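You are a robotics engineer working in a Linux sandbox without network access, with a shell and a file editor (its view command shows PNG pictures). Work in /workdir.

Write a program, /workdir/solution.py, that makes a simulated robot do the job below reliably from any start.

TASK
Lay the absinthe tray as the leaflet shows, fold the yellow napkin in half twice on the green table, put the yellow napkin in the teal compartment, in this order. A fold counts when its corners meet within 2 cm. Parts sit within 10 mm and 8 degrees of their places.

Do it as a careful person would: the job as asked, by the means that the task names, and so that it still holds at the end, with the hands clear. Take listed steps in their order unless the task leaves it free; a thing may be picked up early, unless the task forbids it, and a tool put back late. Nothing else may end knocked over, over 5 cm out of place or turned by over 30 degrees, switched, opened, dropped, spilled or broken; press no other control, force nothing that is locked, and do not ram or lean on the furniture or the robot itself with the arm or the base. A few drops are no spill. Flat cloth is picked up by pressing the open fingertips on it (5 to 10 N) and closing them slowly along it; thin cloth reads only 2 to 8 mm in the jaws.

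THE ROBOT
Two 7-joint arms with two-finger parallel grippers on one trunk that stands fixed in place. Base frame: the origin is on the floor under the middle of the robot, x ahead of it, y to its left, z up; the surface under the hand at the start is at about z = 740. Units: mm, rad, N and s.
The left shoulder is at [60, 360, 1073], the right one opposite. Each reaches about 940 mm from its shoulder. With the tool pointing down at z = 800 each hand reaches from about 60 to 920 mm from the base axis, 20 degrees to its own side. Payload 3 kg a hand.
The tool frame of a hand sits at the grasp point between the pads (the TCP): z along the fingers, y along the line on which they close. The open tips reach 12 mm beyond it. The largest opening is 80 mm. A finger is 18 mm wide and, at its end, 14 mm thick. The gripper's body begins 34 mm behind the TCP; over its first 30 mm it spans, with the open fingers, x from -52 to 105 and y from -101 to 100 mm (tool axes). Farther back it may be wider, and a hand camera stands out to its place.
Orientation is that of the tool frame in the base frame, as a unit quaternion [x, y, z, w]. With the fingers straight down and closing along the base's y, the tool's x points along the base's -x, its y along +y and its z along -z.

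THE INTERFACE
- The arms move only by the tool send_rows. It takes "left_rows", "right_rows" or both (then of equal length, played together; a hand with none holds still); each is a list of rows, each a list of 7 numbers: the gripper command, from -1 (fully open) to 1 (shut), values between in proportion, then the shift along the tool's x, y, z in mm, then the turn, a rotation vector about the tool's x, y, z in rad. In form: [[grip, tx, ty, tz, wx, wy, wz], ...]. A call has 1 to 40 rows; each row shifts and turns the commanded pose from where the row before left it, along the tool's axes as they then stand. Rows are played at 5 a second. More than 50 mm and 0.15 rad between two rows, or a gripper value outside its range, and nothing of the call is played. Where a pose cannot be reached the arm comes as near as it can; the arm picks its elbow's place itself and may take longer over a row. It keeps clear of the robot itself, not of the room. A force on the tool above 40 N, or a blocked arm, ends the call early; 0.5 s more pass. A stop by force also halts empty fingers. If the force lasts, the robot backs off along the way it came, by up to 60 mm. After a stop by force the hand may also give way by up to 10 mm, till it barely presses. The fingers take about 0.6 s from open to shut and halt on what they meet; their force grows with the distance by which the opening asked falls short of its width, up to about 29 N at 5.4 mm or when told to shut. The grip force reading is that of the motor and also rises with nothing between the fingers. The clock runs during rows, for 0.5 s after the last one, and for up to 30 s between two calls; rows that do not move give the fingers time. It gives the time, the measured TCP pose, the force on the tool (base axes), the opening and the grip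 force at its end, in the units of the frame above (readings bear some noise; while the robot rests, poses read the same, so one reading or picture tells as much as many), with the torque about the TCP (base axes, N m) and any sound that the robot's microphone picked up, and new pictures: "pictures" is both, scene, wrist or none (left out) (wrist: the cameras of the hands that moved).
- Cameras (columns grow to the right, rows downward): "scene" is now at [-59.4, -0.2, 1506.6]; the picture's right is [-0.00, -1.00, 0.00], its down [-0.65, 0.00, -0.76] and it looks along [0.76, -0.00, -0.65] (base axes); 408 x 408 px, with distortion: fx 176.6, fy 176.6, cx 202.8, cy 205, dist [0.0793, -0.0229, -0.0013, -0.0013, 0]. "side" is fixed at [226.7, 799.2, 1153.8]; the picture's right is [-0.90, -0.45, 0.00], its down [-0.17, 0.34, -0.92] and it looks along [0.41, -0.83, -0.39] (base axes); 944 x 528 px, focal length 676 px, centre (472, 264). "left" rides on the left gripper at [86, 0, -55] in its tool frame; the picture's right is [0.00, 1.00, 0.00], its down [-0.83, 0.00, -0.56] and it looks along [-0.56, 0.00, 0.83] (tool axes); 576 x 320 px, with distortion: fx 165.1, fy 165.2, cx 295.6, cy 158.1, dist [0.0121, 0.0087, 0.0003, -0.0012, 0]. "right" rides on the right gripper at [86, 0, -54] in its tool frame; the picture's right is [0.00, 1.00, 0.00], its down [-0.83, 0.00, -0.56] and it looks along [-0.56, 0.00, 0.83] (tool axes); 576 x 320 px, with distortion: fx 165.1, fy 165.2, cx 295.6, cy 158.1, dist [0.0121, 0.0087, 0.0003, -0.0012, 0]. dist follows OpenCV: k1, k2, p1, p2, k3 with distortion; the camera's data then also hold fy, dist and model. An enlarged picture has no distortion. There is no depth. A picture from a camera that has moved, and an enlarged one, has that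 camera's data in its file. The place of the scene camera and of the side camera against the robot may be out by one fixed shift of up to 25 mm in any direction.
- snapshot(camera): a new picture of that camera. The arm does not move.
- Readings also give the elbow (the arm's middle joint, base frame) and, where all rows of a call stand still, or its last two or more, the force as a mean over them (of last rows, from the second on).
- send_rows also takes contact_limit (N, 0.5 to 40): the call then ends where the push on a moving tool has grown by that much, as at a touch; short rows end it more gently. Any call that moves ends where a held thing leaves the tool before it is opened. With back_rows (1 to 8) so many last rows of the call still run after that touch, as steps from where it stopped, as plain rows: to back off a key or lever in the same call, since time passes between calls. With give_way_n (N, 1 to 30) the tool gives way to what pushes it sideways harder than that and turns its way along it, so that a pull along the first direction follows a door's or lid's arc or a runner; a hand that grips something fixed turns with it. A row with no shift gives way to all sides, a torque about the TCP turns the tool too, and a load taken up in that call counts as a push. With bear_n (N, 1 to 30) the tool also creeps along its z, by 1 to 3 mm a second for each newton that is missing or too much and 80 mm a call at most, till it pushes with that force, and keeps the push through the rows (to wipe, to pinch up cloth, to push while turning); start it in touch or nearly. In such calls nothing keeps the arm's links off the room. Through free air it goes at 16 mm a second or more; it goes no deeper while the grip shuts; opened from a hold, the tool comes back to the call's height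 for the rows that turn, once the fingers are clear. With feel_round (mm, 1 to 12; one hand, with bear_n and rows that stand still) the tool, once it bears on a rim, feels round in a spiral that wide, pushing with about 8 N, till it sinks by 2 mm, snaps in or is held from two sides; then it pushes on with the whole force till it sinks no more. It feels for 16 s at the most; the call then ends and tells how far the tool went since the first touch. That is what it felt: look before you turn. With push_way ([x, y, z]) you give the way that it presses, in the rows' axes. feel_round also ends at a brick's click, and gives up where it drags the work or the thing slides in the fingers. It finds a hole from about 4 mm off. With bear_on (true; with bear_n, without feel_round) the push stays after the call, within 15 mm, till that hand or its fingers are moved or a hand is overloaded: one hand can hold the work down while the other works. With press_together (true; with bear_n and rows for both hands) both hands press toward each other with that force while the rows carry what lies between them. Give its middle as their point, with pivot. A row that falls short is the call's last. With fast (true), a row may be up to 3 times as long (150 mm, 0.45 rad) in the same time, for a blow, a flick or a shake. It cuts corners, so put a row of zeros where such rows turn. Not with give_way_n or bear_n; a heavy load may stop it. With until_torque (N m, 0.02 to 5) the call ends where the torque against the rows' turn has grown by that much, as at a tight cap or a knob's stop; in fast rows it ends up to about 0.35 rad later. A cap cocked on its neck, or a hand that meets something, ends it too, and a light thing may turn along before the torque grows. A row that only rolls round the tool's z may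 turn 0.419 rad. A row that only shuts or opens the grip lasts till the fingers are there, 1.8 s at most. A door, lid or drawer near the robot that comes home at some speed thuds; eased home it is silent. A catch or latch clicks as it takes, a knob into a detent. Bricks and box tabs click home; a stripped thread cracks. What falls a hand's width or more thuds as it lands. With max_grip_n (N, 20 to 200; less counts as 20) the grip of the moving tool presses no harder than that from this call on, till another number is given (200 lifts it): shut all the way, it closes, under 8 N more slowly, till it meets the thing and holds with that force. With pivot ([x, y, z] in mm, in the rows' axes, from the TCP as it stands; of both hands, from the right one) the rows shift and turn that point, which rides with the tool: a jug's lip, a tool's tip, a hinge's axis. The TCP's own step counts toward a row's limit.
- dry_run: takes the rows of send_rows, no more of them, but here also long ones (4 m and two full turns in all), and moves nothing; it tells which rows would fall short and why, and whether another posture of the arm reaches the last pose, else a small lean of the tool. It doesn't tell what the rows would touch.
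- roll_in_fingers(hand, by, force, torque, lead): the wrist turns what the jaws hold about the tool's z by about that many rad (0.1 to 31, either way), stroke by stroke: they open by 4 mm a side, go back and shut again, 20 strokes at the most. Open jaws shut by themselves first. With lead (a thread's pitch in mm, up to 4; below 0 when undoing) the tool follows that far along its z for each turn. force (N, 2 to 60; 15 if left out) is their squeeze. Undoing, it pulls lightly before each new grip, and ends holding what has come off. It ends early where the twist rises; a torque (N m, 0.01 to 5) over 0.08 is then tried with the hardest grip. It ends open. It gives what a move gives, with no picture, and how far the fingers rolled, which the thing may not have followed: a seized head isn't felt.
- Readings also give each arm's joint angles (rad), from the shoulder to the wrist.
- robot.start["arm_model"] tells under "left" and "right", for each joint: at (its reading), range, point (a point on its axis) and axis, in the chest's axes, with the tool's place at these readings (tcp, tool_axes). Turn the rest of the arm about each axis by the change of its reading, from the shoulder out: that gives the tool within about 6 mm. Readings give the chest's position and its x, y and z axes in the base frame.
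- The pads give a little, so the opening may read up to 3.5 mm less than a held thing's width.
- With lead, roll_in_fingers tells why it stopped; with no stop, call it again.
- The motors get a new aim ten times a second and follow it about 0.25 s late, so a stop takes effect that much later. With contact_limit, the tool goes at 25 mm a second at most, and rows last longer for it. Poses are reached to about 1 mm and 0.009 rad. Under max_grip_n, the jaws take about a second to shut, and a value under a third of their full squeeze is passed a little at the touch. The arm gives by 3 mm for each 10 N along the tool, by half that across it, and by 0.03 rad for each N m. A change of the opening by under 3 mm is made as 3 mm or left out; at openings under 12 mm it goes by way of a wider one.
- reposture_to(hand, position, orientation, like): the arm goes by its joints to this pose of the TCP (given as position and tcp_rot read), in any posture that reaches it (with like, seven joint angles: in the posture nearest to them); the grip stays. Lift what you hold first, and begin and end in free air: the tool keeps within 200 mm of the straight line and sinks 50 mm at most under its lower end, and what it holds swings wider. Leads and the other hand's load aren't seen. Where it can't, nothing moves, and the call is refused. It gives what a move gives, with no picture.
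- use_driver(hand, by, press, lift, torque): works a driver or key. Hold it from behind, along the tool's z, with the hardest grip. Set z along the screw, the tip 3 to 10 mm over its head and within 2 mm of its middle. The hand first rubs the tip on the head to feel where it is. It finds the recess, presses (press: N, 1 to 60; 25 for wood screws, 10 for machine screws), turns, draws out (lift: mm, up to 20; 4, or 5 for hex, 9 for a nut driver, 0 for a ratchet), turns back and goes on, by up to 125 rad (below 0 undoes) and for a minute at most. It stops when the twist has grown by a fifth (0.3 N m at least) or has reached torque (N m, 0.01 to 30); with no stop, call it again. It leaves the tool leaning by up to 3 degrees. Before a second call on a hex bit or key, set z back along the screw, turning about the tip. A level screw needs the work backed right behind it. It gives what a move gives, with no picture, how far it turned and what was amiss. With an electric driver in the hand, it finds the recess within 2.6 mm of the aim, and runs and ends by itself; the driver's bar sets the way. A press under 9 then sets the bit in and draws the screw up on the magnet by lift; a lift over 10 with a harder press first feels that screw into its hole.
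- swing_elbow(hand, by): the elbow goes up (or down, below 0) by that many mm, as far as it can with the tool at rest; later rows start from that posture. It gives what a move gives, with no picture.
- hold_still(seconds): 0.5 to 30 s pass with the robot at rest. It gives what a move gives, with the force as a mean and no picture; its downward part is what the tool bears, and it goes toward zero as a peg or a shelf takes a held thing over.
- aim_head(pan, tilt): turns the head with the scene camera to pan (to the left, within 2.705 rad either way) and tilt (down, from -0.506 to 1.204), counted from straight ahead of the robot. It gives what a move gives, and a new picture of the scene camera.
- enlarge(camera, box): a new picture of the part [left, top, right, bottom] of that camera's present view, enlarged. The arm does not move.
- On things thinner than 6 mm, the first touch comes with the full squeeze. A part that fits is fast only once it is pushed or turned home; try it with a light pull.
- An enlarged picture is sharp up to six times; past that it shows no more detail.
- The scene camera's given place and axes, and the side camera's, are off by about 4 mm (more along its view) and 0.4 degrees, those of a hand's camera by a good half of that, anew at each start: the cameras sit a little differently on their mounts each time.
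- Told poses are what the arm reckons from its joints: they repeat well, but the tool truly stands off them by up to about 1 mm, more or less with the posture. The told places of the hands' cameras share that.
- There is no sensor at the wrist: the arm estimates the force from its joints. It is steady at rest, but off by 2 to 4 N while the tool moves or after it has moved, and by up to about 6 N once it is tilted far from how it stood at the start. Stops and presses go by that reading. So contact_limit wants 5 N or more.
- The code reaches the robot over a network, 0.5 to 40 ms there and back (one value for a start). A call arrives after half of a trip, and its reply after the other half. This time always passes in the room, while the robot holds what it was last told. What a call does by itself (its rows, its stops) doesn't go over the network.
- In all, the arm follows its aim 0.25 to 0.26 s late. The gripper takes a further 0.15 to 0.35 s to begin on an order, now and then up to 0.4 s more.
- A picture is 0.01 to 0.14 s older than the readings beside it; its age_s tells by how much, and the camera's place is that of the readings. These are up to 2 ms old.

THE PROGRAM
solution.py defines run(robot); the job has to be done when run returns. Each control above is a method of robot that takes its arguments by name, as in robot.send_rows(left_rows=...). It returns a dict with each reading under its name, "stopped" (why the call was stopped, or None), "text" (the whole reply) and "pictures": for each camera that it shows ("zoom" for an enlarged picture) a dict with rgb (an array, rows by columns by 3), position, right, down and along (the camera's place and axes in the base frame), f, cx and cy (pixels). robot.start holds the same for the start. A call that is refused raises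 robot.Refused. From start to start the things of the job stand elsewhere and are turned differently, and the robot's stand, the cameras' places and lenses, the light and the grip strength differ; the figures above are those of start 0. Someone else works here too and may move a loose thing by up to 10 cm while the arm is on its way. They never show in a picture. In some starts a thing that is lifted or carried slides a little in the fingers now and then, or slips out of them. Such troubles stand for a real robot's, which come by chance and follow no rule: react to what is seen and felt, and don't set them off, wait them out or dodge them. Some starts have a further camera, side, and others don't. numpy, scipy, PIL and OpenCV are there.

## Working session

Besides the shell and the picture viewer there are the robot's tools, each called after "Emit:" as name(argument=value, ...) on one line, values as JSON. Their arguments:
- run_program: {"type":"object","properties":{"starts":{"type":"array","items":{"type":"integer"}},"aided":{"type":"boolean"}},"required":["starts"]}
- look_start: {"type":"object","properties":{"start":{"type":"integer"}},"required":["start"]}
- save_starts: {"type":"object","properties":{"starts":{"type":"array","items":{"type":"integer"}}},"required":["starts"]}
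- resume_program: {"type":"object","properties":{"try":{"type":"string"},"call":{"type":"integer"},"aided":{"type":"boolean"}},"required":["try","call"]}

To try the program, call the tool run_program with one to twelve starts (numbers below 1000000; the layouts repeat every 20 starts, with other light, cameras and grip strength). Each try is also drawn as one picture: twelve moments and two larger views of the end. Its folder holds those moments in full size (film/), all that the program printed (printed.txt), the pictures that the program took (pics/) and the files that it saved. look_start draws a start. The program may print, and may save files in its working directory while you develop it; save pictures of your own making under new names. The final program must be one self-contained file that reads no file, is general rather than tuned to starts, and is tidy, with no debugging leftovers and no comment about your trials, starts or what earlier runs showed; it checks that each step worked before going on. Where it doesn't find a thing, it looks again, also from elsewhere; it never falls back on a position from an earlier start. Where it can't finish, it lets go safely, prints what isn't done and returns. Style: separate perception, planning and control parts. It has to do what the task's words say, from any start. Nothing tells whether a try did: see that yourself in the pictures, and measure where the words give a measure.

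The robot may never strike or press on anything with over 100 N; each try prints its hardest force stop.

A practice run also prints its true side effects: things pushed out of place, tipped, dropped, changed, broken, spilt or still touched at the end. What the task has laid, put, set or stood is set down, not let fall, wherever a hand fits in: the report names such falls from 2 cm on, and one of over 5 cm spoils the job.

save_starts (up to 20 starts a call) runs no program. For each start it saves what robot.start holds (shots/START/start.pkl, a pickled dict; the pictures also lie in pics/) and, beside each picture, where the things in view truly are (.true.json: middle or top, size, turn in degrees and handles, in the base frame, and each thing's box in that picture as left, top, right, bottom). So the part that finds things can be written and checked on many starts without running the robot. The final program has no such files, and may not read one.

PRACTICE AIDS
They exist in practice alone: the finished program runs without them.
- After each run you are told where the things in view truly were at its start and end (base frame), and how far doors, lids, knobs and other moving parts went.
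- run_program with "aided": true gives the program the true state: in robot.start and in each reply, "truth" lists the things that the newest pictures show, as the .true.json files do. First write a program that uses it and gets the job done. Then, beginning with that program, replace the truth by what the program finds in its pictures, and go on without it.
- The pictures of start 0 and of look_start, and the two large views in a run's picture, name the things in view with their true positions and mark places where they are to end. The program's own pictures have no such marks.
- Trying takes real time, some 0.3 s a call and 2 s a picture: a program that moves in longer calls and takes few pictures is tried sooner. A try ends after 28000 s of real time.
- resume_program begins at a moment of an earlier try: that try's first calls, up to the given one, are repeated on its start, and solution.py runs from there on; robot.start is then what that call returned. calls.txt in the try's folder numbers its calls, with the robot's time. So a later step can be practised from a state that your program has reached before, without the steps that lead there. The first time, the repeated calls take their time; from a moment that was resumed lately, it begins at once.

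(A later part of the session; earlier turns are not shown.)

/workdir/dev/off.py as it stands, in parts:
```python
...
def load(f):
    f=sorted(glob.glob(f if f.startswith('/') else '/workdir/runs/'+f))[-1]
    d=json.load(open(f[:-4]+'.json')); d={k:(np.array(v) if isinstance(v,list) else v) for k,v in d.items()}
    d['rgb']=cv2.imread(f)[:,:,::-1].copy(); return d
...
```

Emit:
run_program(starts=[241,242,243,245,246,247,249,250,251,252,257,259], aided=true)

```text
start 241: the program ran to its end; ended at 537 s after 288 calls; force stops 0; side effects: none; picture: runs/059_start241/film.png
truly, at the start (base frame, mm): walnut serving tray middle [505.0, -369.0, 751.0], turned -168.0 degrees; corked water carafe middle [699.0, 450.0, 794.0], turned -124.0 degrees; green-rimmed saucer middle [469.0, 252.0, 749.0], turned -116.0 degrees; absinthe glass middle [608.0, 263.0, 803.0], turned -152.0 degrees; slotted spoon middle [464.0, 412.0, 760.0], turned 166.0 degrees; sugar cube middle [714.0, 240.0, 748.0], turned 143.0 degrees; yellow napkin middle [516.0, 4.0, 740.0], its own corners [[353.0, 154.0, 741.0], [366.0, -148.0, 741.0], [670.0, -141.0, 741.0], [656.0, 162.0, 741.0]], 100% lying open; green table top [670.0, 0.0, 740.0], turned -90.0 degrees; teal compartment top [491.0, -305.0, 746.0], turned -168.0 degrees; leaflet middle [811.0, -128.0, 873.0], turned -93.0 degrees; spoon rest middle [482.0, 408.0, 749.0], turned -104.0 degrees
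truly, at the end (base frame, mm): walnut serving tray middle [505.0, -369.0, 751.0], turned -168.0 degrees; corked water carafe middle [468.0, -484.0, 800.0], turned 132.0 degrees; green-rimmed saucer middle [569.0, -464.0, 755.0], turned 75.0 degrees; absinthe glass middle [570.0, -463.0, 814.0], turned 177.0 degrees; slotted spoon middle [594.0, -456.0, 880.0], turned 12.0 degrees; sugar cube middle [570.0, -461.0, 888.0], turned 12.0 degrees; yellow napkin middle [495.0, -310.0, 751.0], its own corners [[450.0, -382.0, 759.0], [430.0, -388.0, 747.0], [431.0, -378.0, 749.0], [441.0, -377.0, 750.0]], 27% lying open; green table top [670.0, 0.0, 740.0], turned -90.0 degrees; teal compartment top [491.0, -305.0, 746.0], turned -168.0 degrees; leaflet middle [811.0, -128.0, 873.0], turned -93.0 degrees; spoon rest middle [482.0, 408.0, 749.0], turned -104.0 degrees
the saucer is not laid: stopped in row 4 (right hand): the held thing left the tool; the commanded pose is now the measured one; looking again
the saucer is not laid: stopped in row 4 (right hand): the held thing left the tool; the commanded pose is now the measured one; looking again
the saucer is not laid: stopped in row 7 (right hand): the held thing left the tool; the commanded pose is now the measured one; looking again

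start 242: the program ran to its end; ended at 436 s after 223 calls; force stops 0; side effects: none; picture: runs/059_start242/film.png
truly, at the start (base frame, mm): walnut serving tray middle [623.0, -251.0, 751.0], turned 97.0 degrees; corked water carafe middle [813.0, 105.0, 794.0], turned 175.0 degrees; green-rimmed saucer middle [558.0, 295.0, 749.0], turned -115.0 degrees; absinthe glass middle [852.0, 414.0, 803.0], turned -180.0 degrees; slotted spoon middle [596.0, 458.0, 760.0], turned 175.0 degrees; sugar cube middle [695.0, 297.0, 748.0], turned 4.0 degrees; yellow napkin middle [616.0, 54.0, 740.0], its own corners [[453.0, 204.0, 741.0], [466.0, -98.0, 741.0], [770.0, -91.0, 741.0], [756.0, 212.0, 741.0]], 100% lying open; green table top [770.0, 50.0, 740.0], turned -90.0 degrees; teal compartment top [689.0, -243.0, 746.0], turned 97.0 degrees; spoon rest middle [615.0, 456.0, 749.0], turned -95.0 degrees; leaflet middle [973.0, 94.0, 873.0], turned -86.0 degrees
truly, at the end (base frame, mm): walnut serving tray middle [623.0, -251.0, 751.0], turned 97.0 degrees; corked water carafe middle [508.0, -201.0, 800.0], turned 109.0 degrees; green-rimmed saucer middle [528.0, -305.0, 755.0], turned -139.0 degrees; absinthe glass middle [528.0, -305.0, 814.0], turned 157.0 degrees; slotted spoon middle [531.0, -330.0, 880.0], turned -83.0 degrees; sugar cube middle [528.0, -305.0, 888.0], turned 7.0 degrees; yellow napkin middle [683.0, -237.0, 749.0], its own corners [[627.0, -313.0, 747.0], [632.0, -317.0, 749.0], [634.0, -315.0, 748.0], [637.0, -314.0, 747.0]], 27% lying open; green table top [770.0, 50.0, 740.0], turned -90.0 degrees; teal compartment top [689.0, -243.0, 746.0], turned 97.0 degrees; spoon rest middle [615.0, 456.0, 749.0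], turned -95.0 degrees; leaflet middle [973.0, 94.0, 873.0], turned -86.0 degrees
the glass is not laid: the left hand fell short; looking again
the spoon is not laid: stopped in row 15 (left hand): the held thing left the tool; the commanded pose is now the measured one; looking again

start 243: the program ran to its end; ended at 463 s after 246 calls; force stops 0; side effects: none; picture: runs/059_start243/film.png
truly, at the start (base frame, mm): walnut serving tray middle [638.0, -368.0, 751.0], turned 100.0 degrees; corked water carafe middle [754.0, 332.0, 794.0], turned 29.0 degrees; green-rimmed saucer middle [451.0, 242.0, 749.0], turned -73.0 degrees; absinthe glass middle [671.0, 218.0, 803.0], turned 71.0 degrees; slotted spoon middle [580.0, 422.0, 760.0], turned -176.0 degrees; sugar cube middle [426.0, 374.0, 748.0], turned -91.0 degrees; yellow napkin middle [566.0, 4.0, 740.0], its own corners [[403.0, 154.0, 741.0], [416.0, -148.0, 741.0], [720.0, -141.0, 741.0], [706.0, 162.0, 741.0]], 100% lying open; green table top [720.0, 0.0, 740.0], turned -90.0 degrees; teal compartment top [703.0, -356.0, 746.0], turned 100.0 degrees; spoon rest middle [599.0, 424.0, 749.0], turned -86.0 degrees; leaflet middle [897.0, 8.0, 873.0], turned -84.0 degrees
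truly, at the end (base frame, mm): walnut serving tray middle [638.0, -368.0, 751.0], turned 100.0 degrees; corked water carafe middle [523.0, -327.0, 800.0], turned 25.0 degrees; green-rimmed saucer middle [543.0, -424.0, 755.0], turned -35.0 degrees; absinthe glass middle [545.0, -425.0, 814.0], turned 55.0 degrees; slotted spoon middle [549.0, -450.0, 880.0], turned -80.0 degrees; sugar cube middle [545.0, -425.0, 888.0], turned -80.0 degrees; yellow napkin middle [696.0, -348.0, 749.0], its own corners [[643.0, -425.0, 747.0], [655.0, -426.0, 749.0], [657.0, -425.0, 748.0], [653.0, -424.0, 748.0]], 27% lying open; green table top [720.0, 0.0, 740.0], turned -90.0 degrees; teal compartment top [703.0, -356.0, 746.0], turned 100.0 degrees; spoon rest middle [599.0, 424.0, 749.0], turned -86.0 degrees; leaflet middle [897.0, 8.0, 873.0], turned -84.0 degrees
the saucer is not laid: the right hand fell short; looking again
the glass is not laid: stopped in row 3 (right hand): the held thing left the tool; the commanded pose is now the measured one; looking again
the spoon is not laid: stopped in row 11 (left hand): the held thing left the tool; the commanded pose is now the measured one; looking again
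the spoon is not laid: stopped in row 10 (right hand): the held thing left the tool; the commanded pose is now the measured one; looking again

start 245: the program ran to its end; ended at 394 s after 208 calls; force stops 0; side effects: none; picture: runs/059_start245/film.png
truly, at the start (base frame, mm): walnut serving tray middle [605.0, -377.0, 751.0], turned -17.0 degrees; corked water carafe middle [696.0, 284.0, 794.0], turned -79.0 degrees; green-rimmed saucer middle [504.0, 263.0, 749.0], turned -80.0 degrees; absinthe glass middle [518.0, 469.0, 803.0], turned -133.0 degrees; slotted spoon middle [601.0, 375.0, 760.0], turned 180.0 degrees; sugar cube middle [718.0, 182.0, 748.0], turned 168.0 degrees; yellow napkin middle [650.0, 3.0, 740.0], its own corners [[483.0, 149.0, 741.0], [504.0, -153.0, 741.0], [808.0, -137.0, 741.0], [786.0, 165.0, 741.0]], 100% lying open; green table top [770.0, 0.0, 740.0], turned -90.0 degrees; teal compartment top [586.0, -440.0, 746.0], turned -17.0 degrees; spoon rest middle [620.0, 375.0, 749.0], turned -90.0 degrees; leaflet middle [938.0, -11.0, 873.0], turned -84.0 degrees
truly, at the end (base frame, mm): walnut serving tray middle [605.0, -377.0, 751.0], turned -17.0 degrees; corked water carafe middle [692.0, -293.0, 800.0], turned -122.0 degrees; green-rimmed saucer middle [597.0, -267.0, 755.0], turned -152.0 degrees; absinthe glass middle [597.0, -266.0, 814.0], turned -152.0 degrees; slotted spoon middle [574.0, -259.0, 880.0], turned 163.0 degrees; sugar cube middle [597.0, -266.0, 888.0], turned -17.0 degrees; yellow napkin middle [587.0, 137.0, 754.0], its own corners [[533.0, 228.0, 741.0], [507.0, 91.0, 742.0], [526.0, 198.0, 749.0], [547.0, 192.0, 763.0]], 24% lying open; green table top [770.0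, 0.0, 740.0], turned -90.0 degrees; teal compartment top [586.0, -440.0, 746.0], turned -17.0 degrees; spoon rest middle [620.0, 375.0, 749.0], turned -90.0 degrees; leaflet middle [938.0, -11.0, 873.0], turned -84.0 degrees
the napkin is folded only once: the left hand fell short; looking again
the napkin is folded only once: the right hand fell short; looking again
Not done: the napkin is folded only once

start 246: the program ran to its end; ended at 130 s after 157 calls; force stops 0; side effects: none; picture: runs/059_start246/film.png
truly, at the start (base frame, mm): walnut serving tray middle [735.0, -216.0, 751.0], turned 93.0 degrees; corked water carafe middle [835.0, 354.0, 794.0], turned -136.0 degrees; green-rimmed saucer middle [537.0, 326.0, 749.0], turned -85.0 degrees; absinthe glass middle [679.0, 325.0, 803.0], turned 152.0 degrees; slotted spoon middle [670.0, 492.0, 760.0], turned 158.0 degrees; sugar cube middle [779.0, 287.0, 748.0], turned -101.0 degrees; yellow napkin middle [688.0, 95.0, 740.0], its own corners [[524.0, 244.0, 741.0], [539.0, -59.0, 741.0], [843.0, -48.0, 741.0], [827.0, 254.0, 741.0]], 100% lying open; green table top [820.0, 100.0, 740.0], turned -90.0 degrees; teal compartment top [801.0, -212.0, 746.0], turned 93.0 degrees
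truly, at the end (base frame, mm): walnut serving tray middle [735.0, -216.0, 751.0], turned 93.0 degrees; corked water carafe middle [627.0, -163.0, 800.0], turned 180.0 degrees; green-rimmed saucer middle [629.0, -265.0, 755.0], turned -42.0 degrees; absinthe glass middle [679.0, 325.0, 803.0], turned 152.0 degrees; slotted spoon middle [670.0, 492.0, 760.0], turned 158.0 degrees; sugar cube middle [779.0, 287.0, 748.0], turned -101.0 degrees; yellow napkin middle [688.0, 95.0, 740.0], its own corners [[524.0, 244.0, 741.0], [539.0, -59.0, 741.0], [843.0, -48.0, 741.0], [827.0, 254.0, 741.0]], 100% lying open; green table top [820.0, 100.0, 740.0], turned -90.0 degrees; teal compartment top [801.0, -212.0, 746.0], turned 93.0 degrees; spoon rest middle [687.0, 485.0, 749.0], turned -112.0 degrees
the glass is not laid: the right hand fell short; looking again
the glass is not laid: the right hand fell short; looking again
the glass is not laid: the right hand fell short; looking again
the glass is not laid: the right hand fell short; looking again
the glass is not laid: the right hand fell short; looking again
the glass is not laid: the right hand fell short; looking again
the glass is not laid: the right hand fell short; looking again
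the glass is not laid: the right hand fell short; looking again
the glass is not laid: the right hand fell short; looking again
the glass is not laid: the right hand fell short; looking again
Not done: the glass is not laid

start 247: the program ran to its end; ended at 446 s after 220 calls; force stops 0; side effects: none; picture: runs/059_start247/film.png
truly, at the start (base frame, mm): walnut serving tray middle [583.0, -261.0, 751.0], turned -38.0 degrees; corked water carafe middle [751.0, 308.0, 794.0], turned -127.0 degrees; green-rimmed saucer middle [449.0, 334.0, 749.0], turned 87.0 degrees; absinthe glass middle [599.0, 298.0, 803.0], turned 3.0 degrees; slotted spoon middle [633.0, 493.0, 760.0], turned 153.0 degrees; sugar cube middle [726.0, 194.0, 748.0], turned 96.0 degrees; yellow napkin middle [566.0, 104.0, 740.0], its own corners [[403.0, 254.0, 741.0], [416.0, -48.0, 741.0], [720.0, -41.0, 741.0], [706.0, 262.0, 741.0]], 100% lying open; green table top [720.0, 100.0, 740.0], turned -90.0 degrees; teal compartment top [543.0, -313.0, 746.0], turned -38.0 degrees; spoon rest middle [650.0, 484.0, 749.0], turned -117.0 degrees; leaflet middle [954.0, 15.0, 873.0], turned -91.0 degrees
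truly, at the end (base frame, mm): walnut serving tray middle [583.0, -261.0, 751.0], turned -38.0 degrees; corked water carafe middle [694.0, -214.0, 800.0], turned -126.0 degrees; green-rimmed saucer middle [616.0, -155.0, 755.0], turned -9.0 degrees; absinthe glass middle [616.0, -154.0, 814.0], turned -24.0 degrees; slotted spoon middle [596.0, -138.0, 880.0], turned 142.0 degrees; sugar cube middle [617.0, -155.0, 888.0], turned 52.0 degrees; yellow napkin middle [551.0, -316.0, 755.0], its own corners [[629.0, -294.0, 750.0], [652.0, -307.0, 747.0], [641.0, -317.0, 748.0], [636.0, -307.0, 749.0]], 24% lying open; green table top [720.0, 100.0, 740.0], turned -90.0 degrees; teal compartment top [543.0, -313.0, 746.0], turned -38.0 degrees; spoon rest middle [650.0, 484.0, 749.0], turned -117.0 degrees
the napkin is folded only once: stopped in row 1 (left hand): the arm was blocked (arm near the other arm); the commanded pose is now the measured one; looking again
the napkin is folded only once: stopped in row 2 (left hand): the arm was blocked (arm near the other arm); the commanded pose is now the measured one; looking again

start 249: the program ran to its end; ended at 119 s after 158 calls; force stops 0; side effects: none; picture: runs/059_start249/film.png
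truly, at the start (base frame, mm): walnut serving tray middle [630.0, -337.0, 751.0], turned 90.0 degrees; corked water carafe middle [708.0, 185.0, 794.0], turned -177.0 degrees; green-rimmed saucer middle [546.0, 193.0, 749.0], turned -92.0 degrees; absinthe glass middle [867.0, 294.0, 803.0], turned 91.0 degrees; slotted spoon middle [633.0, 335.0, 760.0], turned -171.0 degrees; sugar cube middle [735.0, 13.0, 748.0], turned -12.0 degrees; yellow napkin middle [566.0, -46.0, 740.0], its own corners [[403.0, 104.0, 741.0], [416.0, -198.0, 741.0], [720.0, -190.0, 741.0], [706.0, 112.0, 741.0]], 100% lying open; green table top [720.0, -50.0, 740.0], turned -90.0 degrees; teal compartment top [696.0, -337.0, 746.0], turned 90.0 degrees; spoon rest middle [652.0, 338.0, 749.0], turned -81.0 degrees
truly, at the end (base frame, mm): walnut serving tray middle [630.0, -337.0, 751.0], turned 90.0 degrees; corked water carafe middle [525.0, -280.0, 800.0], turned 136.0 degrees; green-rimmed saucer middle [524.0, -375.0, 755.0], turned -67.0 degrees; absinthe glass middle [867.0, 294.0, 803.0], turned 91.0 degrees; slotted spoon middle [633.0, 335.0, 760.0], turned -171.0 degrees; sugar cube middle [735.0, 13.0, 748.0], turned -12.0 degrees; yellow napkin middle [566.0, -46.0, 740.0], its own corners [[403.0, 104.0, 741.0], [416.0, -198.0, 741.0], [720.0, -190.0, 741.0], [706.0, 112.0, 741.0]], 100% lying open; green table top [720.0, -50.0, 740.0], turned -90.0 degrees; teal compartment top [696.0, -337.0, 746.0], turned 90.0 degrees; spoon rest middle [652.0, 338.0, 749.0], turned -81.0 degrees
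the glass is not laid: the right hand fell short; looking again
the glass is not laid: the right hand fell short; looking again
the glass is not laid: the right hand fell short; looking again
the glass is not laid: the right hand fell short; looking again
the glass is not laid: the right hand fell short; looking again
the glass is not laid: the right hand fell short; looking again
the glass is not laid: the right hand fell short; looking again
the glass is not laid: the right hand fell short; looking again
the glass is not laid: the right hand fell short; looking again
the glass is not laid: the right hand fell short; looking again
Not done: the glass is not laid

start 250: the program ran to its end; ended at 406 s after 210 calls; force stops 0; side effects: none; picture: runs/059_start250/film.png
truly, at the start (base frame, mm): walnut serving tray middle [535.0, -536.0, 751.0], turned -81.0 degrees; corked water carafe middle [564.0, 114.0, 794.0], turned 178.0 degrees; green-rimmed saucer middle [383.0, 170.0, 749.0], turned -88.0 degrees; absinthe glass middle [759.0, 249.0, 803.0], turned 40.0 degrees; slotted spoon middle [479.0, 314.0, 760.0], turned -152.0 degrees; sugar cube middle [498.0, 101.0, 748.0], turned -33.0 degrees; yellow napkin middle [476.0, -106.0, 740.0], its own corners [[315.0, 47.0, 741.0], [324.0, -256.0, 741.0], [627.0, -253.0, 741.0], [619.0, 50.0, 741.0]], 100% lying open; green table top [620.0, -100.0, 740.0], turned -90.0 degrees; teal compartment top [470.0, -546.0, 746.0], turned -81.0 degrees; leaflet middle [771.0, -124.0, 873.0], turned -88.0 degrees
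truly, at the end (base frame, mm): walnut serving tray middle [535.0, -536.0, 751.0], turned -81.0 degrees; corked water carafe middle [648.0, -580.0, 800.0], turned 114.0 degrees; green-rimmed saucer middle [632.0, -477.0, 755.0], turned -157.0 degrees; absinthe glass middle [631.0, -477.0, 814.0], turned -36.0 degrees; slotted spoon middle [627.0, -451.0, 880.0], turned 99.0 degrees; sugar cube middle [631.0, -476.0, 888.0], turned -81.0 degrees; yellow napkin middle [477.0, -551.0, 755.0], its own corners [[541.0, -585.0, 755.0], [556.0, -614.0, 747.0], [544.0, -609.0, 748.0], [541.0, -601.0, 749.0]], 24% lying open; green table top [620.0, -100.0, 740.0], turned -90.0 degrees; teal compartment top [470.0, -546.0, 746.0], turned -81.0 degrees; spoon rest middle [496.0, 323.0, 749.0], turned -62.0 degrees
the saucer is not laid: stopped in row 6 (right hand): the held thing left the tool; the commanded pose is now the measured one; looking again

start 251: the program ran to its end; ended at 470 s after 239 calls; force stops 0; side effects: none; picture: runs/059_start251/film.png
truly, at the start (base frame, mm): walnut serving tray middle [773.0, -477.0, 751.0], turned -77.0 degrees; corked water carafe middle [876.0, 353.0, 794.0], turned -53.0 degrees; green-rimmed saucer middle [600.0, 179.0, 749.0], turned -96.0 degrees; absinthe glass middle [862.0, 211.0, 803.0], turned 103.0 degrees; slotted spoon middle [656.0, 335.0, 760.0], turned -159.0 degrees; sugar cube middle [871.0, -65.0, 748.0], turned -76.0 degrees; yellow napkin middle [666.0, -46.0, 740.0], its own corners [[503.0, 104.0, 741.0], [516.0, -198.0, 741.0], [820.0, -190.0, 741.0], [806.0, 112.0, 741.0]], 100% lying open; green table top [820.0, -50.0, 740.0], turned -90.0 degrees; teal compartment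 top [709.0, -491.0, 746.0], turned -77.0 degrees; spoon rest middle [674.0, 342.0, 749.0], turned -69.0 degrees
truly, at the end (base frame, mm): walnut serving tray middle [773.0, -477.0, 751.0], turned -77.0 degrees; corked water carafe middle [890.0, -511.0, 800.0], turned 117.0 degrees; green-rimmed saucer middle [869.0, -414.0, 755.0], turned -137.0 degrees; absinthe glass middle [868.0, -413.0, 814.0], turned -17.0 degrees; slotted spoon middle [863.0, -389.0, 880.0], turned 103.0 degrees; sugar cube middle [868.0, -413.0, 888.0], turned -167.0 degrees; yellow napkin middle [697.0, -480.0, 749.0], its own corners [[775.0, -423.0, 747.0], [757.0, -415.0, 749.0], [755.0, -415.0, 749.0], [760.0, -414.0, 747.0]], 28% lying open; green table top [820.0, -50.0, 740.0], turned -90.0 degrees; teal compartment top [709.0, -491.0, 746.0], turned -77.0 degrees
the saucer is not laid: the right hand fell short; looking again

start 252: the program ran to its end; ended at 159 s after 172 calls; force stops 0; side effects: none; picture: runs/059_start252/film.png
truly, at the start (base frame, mm): walnut serving tray middle [486.0, -429.0, 751.0], turned 130.0 degrees; corked water carafe middle [352.0, 402.0, 794.0], turned -109.0 degrees; green-rimmed saucer middle [345.0, 202.0, 749.0], turned -92.0 degrees; absinthe glass middle [468.0, 235.0, 803.0], turned 92.0 degrees; slotted spoon middle [536.0, 337.0, 760.0], turned 177.0 degrees; sugar cube middle [481.0, 42.0, 749.0], turned -70.0 degrees; yellow napkin middle [466.0, -46.0, 740.0], its own corners [[303.0, 104.0, 741.0], [316.0, -198.0, 741.0], [620.0, -191.0, 741.0], [606.0, 112.0, 741.0]], 100% lying open; green table top [620.0, -50.0, 740.0], turned -90.0 degrees; teal compartment top [536.0, -387.0, 746.0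], turned 130.0 degrees; leaflet middle [779.0, 69.0, 873.0], turned -85.0 degrees; spoon rest middle [555.0, 336.0, 749.0], turned -93.0 degrees
truly, at the end (base frame, mm): walnut serving tray middle [486.0, -429.0, 751.0], turned 130.0 degrees; corked water carafe middle [365.0, -450.0, 800.0], turned -65.0 degrees; green-rimmed saucer middle [457.0, -152.0, 749.0], turned -65.0 degrees; absinthe glass middle [468.0, 235.0, 803.0], turned 92.0 degrees; slotted spoon middle [536.0, 337.0, 760.0], turned 177.0 degrees; sugar cube middle [481.0, 42.0, 749.0], turned -70.0 degrees; yellow napkin middle [466.0, -46.0, 740.0], its own corners [[303.0, 104.0, 741.0], [316.0, -198.0, 741.0], [620.0, -191.0, 741.0], [606.0, 112.0, 741.0]], 100% lying open; green table top [620.0, -50.0, 740.0], turned -90.0 degrees; teal compartment top [536.0, -387.0, 746.0], turned 130.0 degrees; spoon rest middle [555.0, 336.0, 749.0], turned -93.0 degrees
the carafe is not laid: the right hand fell short; looking again
the saucer is not laid: the right hand fell short; looking again
the saucer is not laid: the right hand fell short; looking again
the saucer is not laid: the right hand fell short; looking again
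the saucer is not laid: the right hand fell short; looking again
the saucer is not laid: the right hand fell short; looking again
the saucer is not laid: the right hand fell short; looking again
the saucer is not laid: the right hand fell short; looking again
the saucer is not laid: the right hand fell short; looking again
the saucer is not laid: the right hand fell short; looking again
the saucer is not laid: the right hand fell short; looking again
Not done: the saucer is not laid

start 257: the program ran to its end; ended at 471 s after 250 calls; force stops 0; side effects: none; picture: runs/059_start257/film.png
truly, at the start (base frame, mm): walnut serving tray middle [659.0, -206.0, 751.0], turned 76.0 degrees; corked water carafe middle [815.0, 295.0, 794.0], turned 42.0 degrees; green-rimmed saucer middle [526.0, 341.0, 749.0], turned -93.0 degrees; absinthe glass middle [705.0, 350.0, 803.0], turned -93.0 degrees; slotted spoon middle [706.0, 506.0, 760.0], turned 152.0 degrees; sugar cube middle [612.0, 305.0, 748.0], turned -152.0 degrees; yellow napkin middle [616.0, 104.0, 740.0], its own corners [[453.0, 254.0, 741.0], [466.0, -48.0, 741.0], [770.0, -40.0, 741.0], [756.0, 262.0, 741.0]], 100% lying open; green table top [770.0, 100.0, 740.0], turned -90.0 degrees; teal compartment top [724.0, -222.0, 746.0], turned 76.0 degrees; spoon rest middle [723.0, 497.0, 749.0], turned -118.0 degrees; leaflet middle [985.0, 176.0, 873.0], turned -93.0 degrees
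truly, at the end (base frame, mm): walnut serving tray middle [659.0, -206.0, 751.0], turned 76.0 degrees; corked water carafe middle [572.0, -123.0, 800.0], turned 16.0 degrees; green-rimmed saucer middle [546.0, -221.0, 755.0], turned -103.0 degrees; absinthe glass middle [546.0, -221.0, 814.0], turned -134.0 degrees; slotted spoon middle [541.0, -244.0, 880.0], turned -104.0 degrees; sugar cube middle [546.0, -221.0, 888.0], turned 166.0 degrees; yellow napkin middle [582.0, 118.0, 744.0], its own corners [[480.0, 124.0, 741.0], [478.0, 116.0, 743.0], [485.0, 106.0, 742.0], [484.0, 110.0, 741.0]], 28% lying open; green table top [770.0, 100.0, 740.0], turned -90.0 degrees; teal compartment top [724.0, -222.0, 746.0], turned 76.0 degrees; leaflet middle [985.0, 176.0, 873.0], turned -93.0 degrees; spoon rest middle [723.0, 497.0, 749.0], turned -118.0 degrees
the napkin is folded only once: stopped in row 2 (left hand): the arm was blocked (arm near the other arm); the commanded pose is now the measured one; looking again
the napkin is not in the compartment: the right hand fell short; looking again
the napkin is not in the compartment: the right hand fell short; looking again
the napkin is not in the compartment: the right hand fell short; looking again
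Not done: the napkin is not in the compartment

start 259: the program ran to its end; ended at 437 s after 244 calls; force stops 0; side effects: none; picture: runs/059_start259/film.png
truly, at the start (base frame, mm): walnut serving tray middle [637.0, -381.0, 751.0], turned -22.0 degrees; corked water carafe middle [810.0, 212.0, 794.0], turned 175.0 degrees; green-rimmed saucer middle [526.0, 243.0, 749.0], turned -25.0 degrees; absinthe glass middle [634.0, 485.0, 803.0], turned 75.0 degrees; slotted spoon middle [543.0, 376.0, 760.0], turned 177.0 degrees; sugar cube middle [776.0, 412.0, 748.0], turned 60.0 degrees; yellow napkin middle [616.0, 4.0, 740.0], its own corners [[453.0, 154.0, 741.0], [466.0, -148.0, 741.0], [770.0, -141.0, 741.0], [756.0, 162.0, 741.0]], 100% lying open; green table top [770.0, 0.0, 740.0], turned -90.0 degrees; teal compartment top [612.0, -442.0, 746.0], turned -22.0 degrees; spoon rest middle [562.0, 375.0, 749.0], turned -93.0 degrees
truly, at the end (base frame, mm): walnut serving tray middle [637.0, -381.0, 751.0], turned -22.0 degrees; corked water carafe middle [731.0, -305.0, 800.0], turned 113.0 degrees; green-rimmed saucer middle [638.0, -267.0, 755.0], turned -99.0 degrees; absinthe glass middle [639.0, -266.0, 814.0], turned 53.0 degrees; slotted spoon middle [616.0, -256.0, 880.0], turned 158.0 degrees; sugar cube middle [639.0, -265.0, 888.0], turned 69.0 degrees; yellow napkin middle [576.0, 38.0, 744.0], its own corners [[474.0, 48.0, 741.0], [472.0, 40.0, 743.0], [478.0, 36.0, 742.0], [478.0, 40.0, 741.0]], 28% lying open; green table top [770.0, 0.0, 740.0], turned -90.0 degrees; teal compartment top [612.0, -442.0, 746.0], turned -22.0 degrees; spoon rest middle [562.0, 375.0, 749.0], turned -93.0 degrees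; leaflet middle [983.0, -56.0, 873.0], turned -81.0 degrees
the saucer is not laid: stopped in row 5 (right hand): the held thing left the tool; the commanded pose is now the measured one; looking again
the saucer is not laid: stopped in row 4 (right hand): the held thing left the tool; the commanded pose is now the measured one; looking again
the napkin is not in the compartment: the right hand fell short; looking again
the napkin is not in the compartment: the right hand fell short; looking again
the napkin is not in the compartment: the right hand fell short; looking again
Not done: the napkin is not in the compartment
```

```bash
cd /workdir; for s in 246 249 252 242 251 257 259 245 247; do echo "== $s"; grep -E "STOP|EXC|Trace" runs/059_start$s/log.txt | cut -c1-330 | awk '!seen[substr($0,1,50)]++' | head -6; done
```

```text
== 246
  STOP right None [90.9,100.7,-91.2] [470.9,-439.3,958.8,1.1,0.,0.3] ['right hand out of reach, approached as far as the arm can: row 14 (row 14: joint 5, 6 at its end (1 is at the shoulder); short by 11.0 mm and 0.087 rad)']
  STOP left None [-0.1,0.1,-7.8] [381.6,540.8,1052.2,-0.,0.,0.] ['right hand out of reach, approached as far as the arm can: row 1 (row 1: joint 5, 6 at its end (1 is at the shoulder); short by 33.0 mm and 0.0 rad)']
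  STOP right None [0.,-0.2,-101.3] [470.9,-439.5,958.7,1.1,0.,0.3] ['right hand out of reach, approached as far as the arm can: row 1 (row 1: joint 5, 6 at its end (1 is at the shoulder); short by 33.0 mm and 0.0 rad)']
  STOP left None [10.7,277.8,-7.3] [380.7,517.8,1052.7,-0.,-0.,0.] ['right hand out of reach, approached as far as the arm can: row 1 (row 1: joint 5, 6 at its end (1 is at the shoulder); short by 14.0 mm and 0.087 rad)']
  STOP right None [100.6,-119.,-100.5] [470.6,-439.,959.5,1.1,0.,0.3] ['right hand out of reach, approached as far as the arm can: row 1 (row 1: joint 5, 6 at its end (1 is at the shoulder); short by 14.0 mm and 0.087 rad)']
  STOP left None [-136.5,254.7,-7.2] [393.5,494.7,1052.8,0.,-0.1,-0.] ['right hand out of reach, approached as far as the arm can: row 1 (row 1: joint 5, 6 at its end (1 is at the shoulder); short by 12.0 mm and 0.087 rad)']
== 249
  STOP right None [59.2,69.6,-126.6] [439.2,-470.4,923.4,1.4,0.,0.4] ['right hand out of reach, approached as far as the arm can: row 10 (row 10: joint 5 at its end (1 is at the shoulder); short by 4.0 mm and 0.035 rad)']
  STOP right None [-0.6,0.2,-46.1] [438.4,-470.1,1013.9,1.4,0.,0.4] ['right hand out of reach, approached as far as the arm can: row 2 (row 2: joint 5, 6 at its end (1 is at the shoulder); short by 6.0 mm and 0.0 rad)']
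  STOP left None [6.8,280.8,-2.7] [376.8,520.8,1057.3,0.,-0.,-0.] ['right hand out of reach, approached as far as the arm can: row 1 (row 1: joint 5, 6 at its end (1 is at the shoulder); short by 6.0 mm and 0.052 rad)']
  STOP right None [66.6,-145.6,-46.1] [436.6,-465.6,1013.9,1.4,-0.,0.4] ['right hand out of reach, approached as far as the arm can: row 1 (row 1: joint 5, 6 at its end (1 is at the shoulder); short by 6.0 mm and 0.052 rad)']
  STOP left None [-142.3,262.,-2.] [387.7,502.,1058.,0.,-0.,-0.] ['right hand out of reach, approached as far as the arm can: row 1 (row 1: joint 5, 6 at its end (1 is at the shoulder); short by 7.0 mm and 0.052 rad)']
  STOP right None [-90.2,-140.7,-47.2] [439.8,-460.7,1012.8,1.3,-0.,0.4] ['right hand out of reach, approached as far as the arm can: row 1 (row 1: joint 5, 6 at its end (1 is at the shoulder); short by 7.0 mm and 0.052 rad)']
== 252
  STOP right None [0.7,-10.3,4.3] [352.7,391.7,976.3,1.2,0.2,0.] ['right hand out of reach, approached as far as the arm can: row 29 (row 29: the arm would meet the other arm; short by 10.0 mm and 0.017 rad)']
  STOP right stopped in row 4 (right hand): the force on the tool changed by as muc [-0.4,0.2,1.4] [292.1,204.,762.5,1.5,0.,0.4] []
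  STOP right None [34.,395.3,10.6] [424.5,-168.,836.1,2.,-0.,0.5] ['right hand out of reach, approached as far as the arm can: row 15 (row 15: joint 3, 6 at its end (1 is at the shoulder); short by 10.0 mm and 0.017 rad)']
  STOP right None [1.3,0.3,73.4] [425.8,-167.7,829.4,2.,0.,0.5] ['right hand out of reach, approached as far as the arm can: row 4 (row 4: joint 3, 6 at its end (1 is at the shoulder); short by 5.0 mm and 0.017 rad)']
  STOP right None [1.7,1.2,66.4] [426.2,-166.8,822.4,2.,-0.,0.5] ['right hand out of reach, approached as far as the arm can: row 5 (row 5: joint 3, 6 at its end (1 is at the shoulder); short by 4.0 mm and 0.017 rad)']
  STOP right None [-0.6,0.3,-16.3] [425.9,-166.5,923.7,2.,0.,0.5] ['right hand out of reach, approached as far as the arm can: row 6 (row 6: joint 3 at its end (1 is at the shoulder); short by 17.0 mm and 0.0 rad)']
== 242
  STOP left stopped in row 8 (left hand): the force on the tool changed by as much [-0.5,0.2,5.9] [510.5,-204.1,843.9,-1.7,0.2,0.] []
  STOP left stopped in row 3 (left hand): the force on the tool changed by as much [0.1,-0.5,5.9] [511.1,-204.8,843.9,-1.7,0.2,-0.] []
  STOP right stopped in row 4 (right hand): the force on the tool changed by as muc [-0.,-0.3,1.4] [505.7,290.1,762.5,1.7,-0.,0.4] []
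  STOP left None [-4.4,2.8,-1.4] [523.6,-302.2,902.6,-0.9,0.2,-0.] []
  STOP left stopped in row 14 (left hand): the force on the tool changed by as muc [0.7,-0.5,113.2] [524.3,-302.7,869.2,-0.9,0.2,-0.] []
  STOP right stopped in row 8 (right hand): the force on the tool changed by as muc [0.2,-0.1,0.3] [528.2,-305.1,869.3,0.9,0.,0.] []
== 251
  STOP right None [0.1,0.2,-5.] [547.9,184.7,877.,1.5,-0.,0.4] []
  STOP right stopped in row 4 (right hand): the force on the tool changed by as muc [0.1,0.4,1.1] [547.9,184.9,762.2,1.5,-0.,0.4] []
  STOP right stopped in row 8 (right hand): the force on the tool changed by as muc [-0.6,0.5,0.4] [868.4,-413.5,869.4,0.2,0.2,0.] []
  STOP left stopped in row 9 (left hand): the force on the tool changed by as much [4.9,-4.5,0.1] [565.,54.5,931.3,-0.8,0.3,0.] []
  STOP right stopped in row 9 (left hand): the force on the tool changed by as much [-5.4,5.2,-0.6] [661.4,-40.1,930.2,2.4,0.3,0.] []
== 257
  STOP right None [-2.,3.3,1.4] [378.,-536.7,1051.4,-0.,-0.,0.] []
  STOP right stopped in row 4 (right hand): the force on the tool changed by as muc [-0.5,0.3,1.4] [474.2,330.4,762.5,1.8,-0.,0.4] []
  STOP left None [-0.6,-0.2,-4.1] [670.1,524.6,881.9,-0.5,0.,0.] []
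  STOP left stopped in row 8 (left hand): the force on the tool changed by as much [0.1,-0.4,-0.4] [661.3,119.6,753.6,-3.1,-0.,0.] []
  STOP left None [3.2,1.1,-3.1] [383.2,541.1,1046.9,-0.,-0.,0.] []
  STOP right None [0.2,-0.2,-5.] [616.,33.4,753.6,1.6,0.,0.] []
== 259
  STOP right stopped in row 4 (right hand): the force on the tool changed by as muc [0.3,0.1,1.2] [474.,238.5,762.3,1.7,0.,0.4] []
  STOP right stopped in row 5 (right hand): the held thing left the tool; the comma [-0.3,-0.3,-27.1] [473.6,238.1,805.2,1.7,0.,0.4] []
  STOP right stopped in row 4 (right hand): the held thing left the tool; the comma [0.1,-0.9,-37.7] [472.9,237.6,794.9,1.7,0.,0.4] []
  STOP right None [-0.7,-0.6,-4.1] [615.5,-95.2,779.6,1.6,0.,0.] []
  STOP left None [-0.7,1.2,-3.9] [532.3,66.6,779.6,-0.8,0.3,-0.] []
  STOP left stopped in row 9 (right hand): the force on the tool changed by as muc [5.5,-5.5,0.] [515.4,54.2,931.,-0.8,0.3,0.] []
== 245
  STOP left None [-1.2,-2.2,3.6] [378.8,537.8,1053.6,0.,-0.,-0.] []
  STOP right stopped in row 4 (right hand): the force on the tool changed by as muc [-0.4,-0.2,1.6] [451.9,253.7,762.7,1.8,-0.,0.4] []
  STOP left stopped in row 8 (left hand): the force on the tool changed by as much [-0.1,-0.8,4.8] [596.9,-267.8,873.8,-0.8,0.2,-0.] []
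  STOP left None [0.8,-0.5,-3.9] [635.1,136.,753.2,-1.5,0.,0.] []
  STOP right None [-0.4,-0.5,-4.] [655.8,-124.9,779.8,1.6,0.,0.] []
  STOP right stopped in row 8 (left hand): the force on the tool changed by as much [-5.7,5.5,-0.5] [610.7,-38.5,930.4,2.4,0.3,-0.] []
== 247
  STOP left None [-1.2,-0.9,-4.7] [694.,-215.7,855.3,-0.7,0.3,0.] []
  STOP right stopped in row 4 (right hand): the force on the tool changed by as muc [0.6,-0.4,1.4] [398.3,322.7,762.5,1.8,0.,0.4] []
  STOP left stopped in row 8 (left hand): the force on the tool changed by as much [0.5,0.4,0.] [616.5,-154.6,869.,-1.5,-0.,-0.] []
  STOP left None [-4.2,0.3,-1.5] [593.2,511.5,884.5,-0.5,-0.,0.] []
  STOP left None [-1.,0.9,-3.9] [553.7,327.3,779.2,-1.5,0.,0.] []
  STOP right None [-0.7,-0.3,-4.5] [565.,63.6,779.1,1.6,-0.,0.] []
```

```bash
cd /workdir; python3 - <<'E'
import pickle,numpy as np
s=pickle.load(open('shots/0/start.pkl','rb'))
print(s.keys())
import json
for h in ('left','right'):
    m=s['arm_model'][h]; print(h, m if not isinstance(m,dict) else '')
    if isinstance(m,dict):
        for k,v in m.items(): print(k,v)
E
head -c 1500 runs/059_start246/calls.txt; ls runs/059_start246; cat runs/059_start246/log.txt | head -30 | cut -c1-250
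```

```text
dict_keys(['stopped', 'text', 'time_s', 'left_position', 'left_tcp_rot', 'left_contact_force', 'left_ft_torque', 'left_opening', 'left_finger_force', 'left_joint angles', 'left_elbow', 'right_position', 'right_tcp_rot', 'right_contact_force', 'right_ft_torque', 'right_opening', 'right_finger_force', 'right_joint angles', 'right_elbow', 'chest position', 'chest axes', 'head pan, tilt', 'pictures', 'arm_model'])
left 
at [0.30124, 0.12601, 0.07645, 1.90398, -0.01065, 1.11247, 0.38101]
range [[-2.86234, 2.86234], [-1.72788, 1.72788], [-2.86234, 2.86234], [0.10472, 3.03687], [-2.86234, 2.86234], [-0.57596, 3.12414], [-3.64774, 2.07694]]
point [[60.0, 360.0, 0.0], [60.0, 360.0, 0.0], [97.9, 348.2, 313.5], [174.0, 318.0, 303.2], [527.7, 176.9, 207.0], [527.7, 176.9, 207.0], [609.3, 144.2, 100.0]]
axis [[0.0, 0.0, -1.0], [0.2966, 0.955, 0.0], [-0.1201, 0.0373, -0.9921], [0.3681, 0.9297, -0.0096], [-0.832, 0.334, 0.443], [0.3725, 0.928, 0.0], [0.0006, -0.0002, 1.0]]
slides [False, False, False, False, False, False, False]
tcp [609.3, 144.2, 0.0]
tool_axes [[-1.0, 0.0008, 0.0006], [0.0008, 1.0, 0.0002], [-0.0006, 0.0002, -1.0]]
right 
at [0.12968, -0.03683, 0.08116, 2.23524, 0.00419, 0.94265, 0.20595]
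range [[-2.86234, 2.86234], [-1.72788, 1.72788], [-2.86234, 2.86234], [0.10472, 3.03687], [-2.86234, 2.86234], [-0.57596, 3.12414], [-3.64774, 2.07694]]
point [[60.0, -360.0, 0.0], [60.0, -360.0, 0.0], [48.5, -361.5, 315.8], [129.1, -344.3, 318.8], [480.5, -269.6, 160.0], [480.5, -269.6, 160.0], [566.6, -251.3, 53.1]]
axis [[0.0, 0.0, 1.0], [-0.1293, 0.9916, 0.0], [-0.0365, -0.0048, 0.9993], [-0.2091, 0.9779, -0.003], [0.7918, 0.1675, -0.5874], [-0.2068, 0.9784, 0.0004], [0.0002, 0.0004, -1.0]]
slides [False, False, False, False, False, False, False]
tcp [566.6, -251.3, -46.9]
tool_axes [[-1.0, -0.0022, -0.0002], [-0.0022, 1.0, 0.0004], [0.0002, 0.0004, -1.0]]
1 1.3 s send_rows
2 4.0 s send_rows
3 4.1 s enlarge
4 4.1 s enlarge
5 5.8 s send_rows
6 5.9 s enlarge
7 5.9 s enlarge
8 7.6 s send_rows
9 7.7 s enlarge
10 7.7 s enlarge
11 7.8 s enlarge
12 12.2 s send_rows
13 16.3 s send_rows
14 16.4 s enlarge
15 17.7 s send_rows
16 17.8 s enlarge
17 19.5 s send_rows
18 22.3 s send_rows
19 25.7 s send_rows
20 27.0 s send_rows
21 32.2 s send_rows
22 32.2 s enlarge
23 33.2 s send_rows
24 35.3 s send_rows
25 35.3 s enlarge
26 40.1 s send_rows
27 41.6 s send_rows
28 43.2 s send_rows
29 43.2 s enlarge
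30 49.9 s send_rows
31 58.2 s send_rows
32 58.2 s enlarge
33 59.6 s send_rows
34 59.6 s enlarge
35 60.6 s send_rows
36 61.9 s send_rows
37 64.8 s send_rows
38 66.8 s send_rows
39 73.5 s send_rows
40 73.5 s enlarge
41 74.4 s send_rows
42 76.6 s send_rows
43 76.6 s enlarge
44 78.8 s send_rows
45 80.3 s send_rows
46 81.5 s send_rows
47 81.5 s enlarge
48 84.9 s send_rows
49 86.3 s send_rows
50 87.5 s send_rows
51 87.6 s enlarge
52 87.6 s enlarge
53 88.4 s send_rows
54 88.4 s enlarge
55 88.5 s enlarge
56 89.2 s send_rows
57 89.3 s enlarge
58 89.3 s enlarge
59 90.3 s send_rows
60 91.1 s send_rows
61 91.9 s send_rows
62 92.0 s enlarge
63 92.0 s enlarge
64 92.8 s send_rows
65 92.8 s enlarge
66 92.9 s enlarge
67 93.6 s send_rows
68 93.7 s enlarge
69 93.7 s enlarge
70 94.7 s send_rows
71 95.5 s send_rows
72 96.2 s send_rows
73 96.2 s enlarge
74 96.3 s enlarge
75 97.0 s send_rows
76 97.1 s enlarge
77 97.1 s enlarge
78 97.9 s send_rows
79 97.9 s enlarge
80 98.0 calls.txt
film
film.png
log.txt
pics
printed.txt
solution.py
v
PLAN carafe left cost 0.0 spot None yaw -46 pitch 0 rel roll 0 spin 180 cpu 0.1
find left carafe 300 [835.,354.,740.,-2.4] d [0.,0.,0.,0.] tilt 0
find left carafe 150 [835.,354.,740.,-2.4] d [0.,0.,0.,0.] tilt 0
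  held carafe hover [0.2,1.1,39.2] yaw -93 tilt 0 foot 780.0 open 26.9 z 873.2 F [0.3, 0.3, -1.5]
  held carafe down [-0.2,0.7,38.9] yaw -94 tilt 0 foot 746.0 open 26.9 z 838.9 F [-0.8, 0.4, 0.8]
find left carafe 200 [627.,-163.,746.,4.8] d [0.5,-1.4,0.,0.] tilt 0
LAID carafe [1.5,0.,0.] t 43.2
PLAN saucer right cost 1.2 spot None yaw 95 pitch 0 rel roll 36 spin 45 cpu 0.3
find right saucer 300 [537.,326.,740.,-1.5] d [0.,0.,0.,0.] tilt 0
find right saucer 150 [537.,326.,740.,-1.5] d [0.,0.,0.,0.] tilt 0
  held saucer hover [-0.2,-27.7,50.3] yaw 180 tilt 15 foot 780.0 open 2.7 z 826.4 F [0.8, 1.7, -1.9]
  held saucer down [-0.5,-28.,50.3] yaw -180 tilt 15 foot 743.0 open 2.7 z 790.3 F [2.2, 0.6, -1.4]
find right saucer 200 [629.,-265.,746.,2.4] d [-2.8,-2.,0.,0.] tilt 0
LAID saucer [3.5,0.,0.] t 81.5
PLAN glass left cost 2.2 spot None yaw -43 pitch 20 rel roll 0 spin 225 cpu 0.0
  STOP right None [90.9,100.7,-91.2] [470.9,-439.3,958.8,1.1,0.,0.3] ['right hand out of reach, approached as far as the arm can: row 14 (row 14: joint 5, 6 at its end (1 is at the shoulder); short by 11.0 mm and 0.087 rad)']
  STOP left None [-0.1,0.1,-7.8] [381.6,540.8,1052.2,-0.,0.,0.] ['right hand out of reach, approached as far as the arm can: row 1 (row 1: joint 5, 6 at its end (1 is at the shoulder); short by 33.0 mm and 0.0 rad)']
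  STOP right None [0.,-0.2,-101.3] [470.9,-439.5,958.7,1.1,0.,0.3] ['right hand out of reach, approached as far as the arm can: row 1 (row 1: joint 5, 6 at its end (1 is at the shoulder); short by 33.0 mm and 0.0 rad)']
  STOP left None [10.7,277.8,-7.3] [380.7,517.8,1052.7,-0.,-0.,0.] ['right hand out of reach, approached as far as the arm can: row 1 (row 1: joint 5, 6 at its end (1 is at the shoulder); short by 14.0 mm and 0.087 rad)']
  STOP right None [100.6,-119.,-100.5] [470.6,-439.,959.5,1.1,0.,0.3] ['right hand out of reach, approached as far as the arm can: row 1 (row 1: joint 5, 6 at its end (1 is at the shoulder); short by 14.0 mm and 0.087 rad)']
  STOP left None [-136.5,254.7,-7.2] [393.5,494.7,1052.8,0.,-0.1,-0.] ['right hand out of reach, approached as far as the arm can: row 1 (row 1: joint 5, 6 at its end (1 is at the shoulder); short by 12.0 mm and 0.087 rad)']
  STOP right None [-59.4,-117.9,-99.5] [470.6,-437.9,960.5,1.,0.,0.3] ['right hand out of reach, approached as far as the arm can: row 1 (row 1: joint 5, 6 at its end (1 is at the shoulder); short by 12.0 mm and 0.087 rad)']
  STOP left None [-272.2,233.3,-6.1] [417.8,473.3,1053.9,0.,-0.1,-0.] ['right hand out of reach, approached as far as the arm can: row 1 (row 1: joint 5, 6 at its end (1 is at the shoulder); short by 20.0 mm and 0.087 rad)']
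  STOP right None [-217.9,-116.9,-98.3] [472.1,-436.9,961.7,1.,0.,0.3] ['right hand out of reach, approached as far as the arm can: row 1 (row 1: joint 5, 6 at its end (1 is at the shoulder); short by 20.0 mm and 0.087 rad)']
PLAN glass left cost 2.2 spot None yaw -43 pitch 20 rel roll 0 spin 225 cpu 0.0
  STOP right None [91.2,103.3,-88.6] [471.2,-436.7,961.4,1.,0.,0.3] ['right hand out of reach, approached as far as the arm can: row 2 (row 2: joint 5, 6 at its end (1 is at the shoulder); short by 15.0 mm and 0.105 rad)']
  STOP right None [0.2,0.2,-97.6] [471.4,-436.5,962.4,1.,0.,0.3] ['right hand out of reach, approached as far as the arm can: row 1 (row 1: joint 5, 6 at its end (1 is at the shoulder); short by 32.0 mm and 0.0 rad)']
  STOP left None [-11.1,158.8,-3.3] [418.9,458.8,1056.7,0.,-0.1,-0.] ['right hand out of reach, approached as far as the arm can: row 1 (row 1: joint 5, 6 at its end (1 is at the shoulder); short by 16.0 mm and 0.087 rad)']
  STOP right None [40.9,-176.9,-96.8] [470.9,-436.9,963.2,1.,0.,0.3] ['right hand out of reach, approached as far as the arm can: row 1 (row 1: joint 5, 6 at its end (1 is at the shoulder); short by 16.0 mm and 0.087 rad)']
  STOP left None [-157.8,145.4,-3.4] [432.2,445.4,1056.6,-0.,-0.1,0.] ['right hand out of reach, approached as far as the arm can: row 1 (row 1: joint 5, 6 at its end (1 is at the shoulder); short by 17.0 mm and 0.087 rad)']
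```

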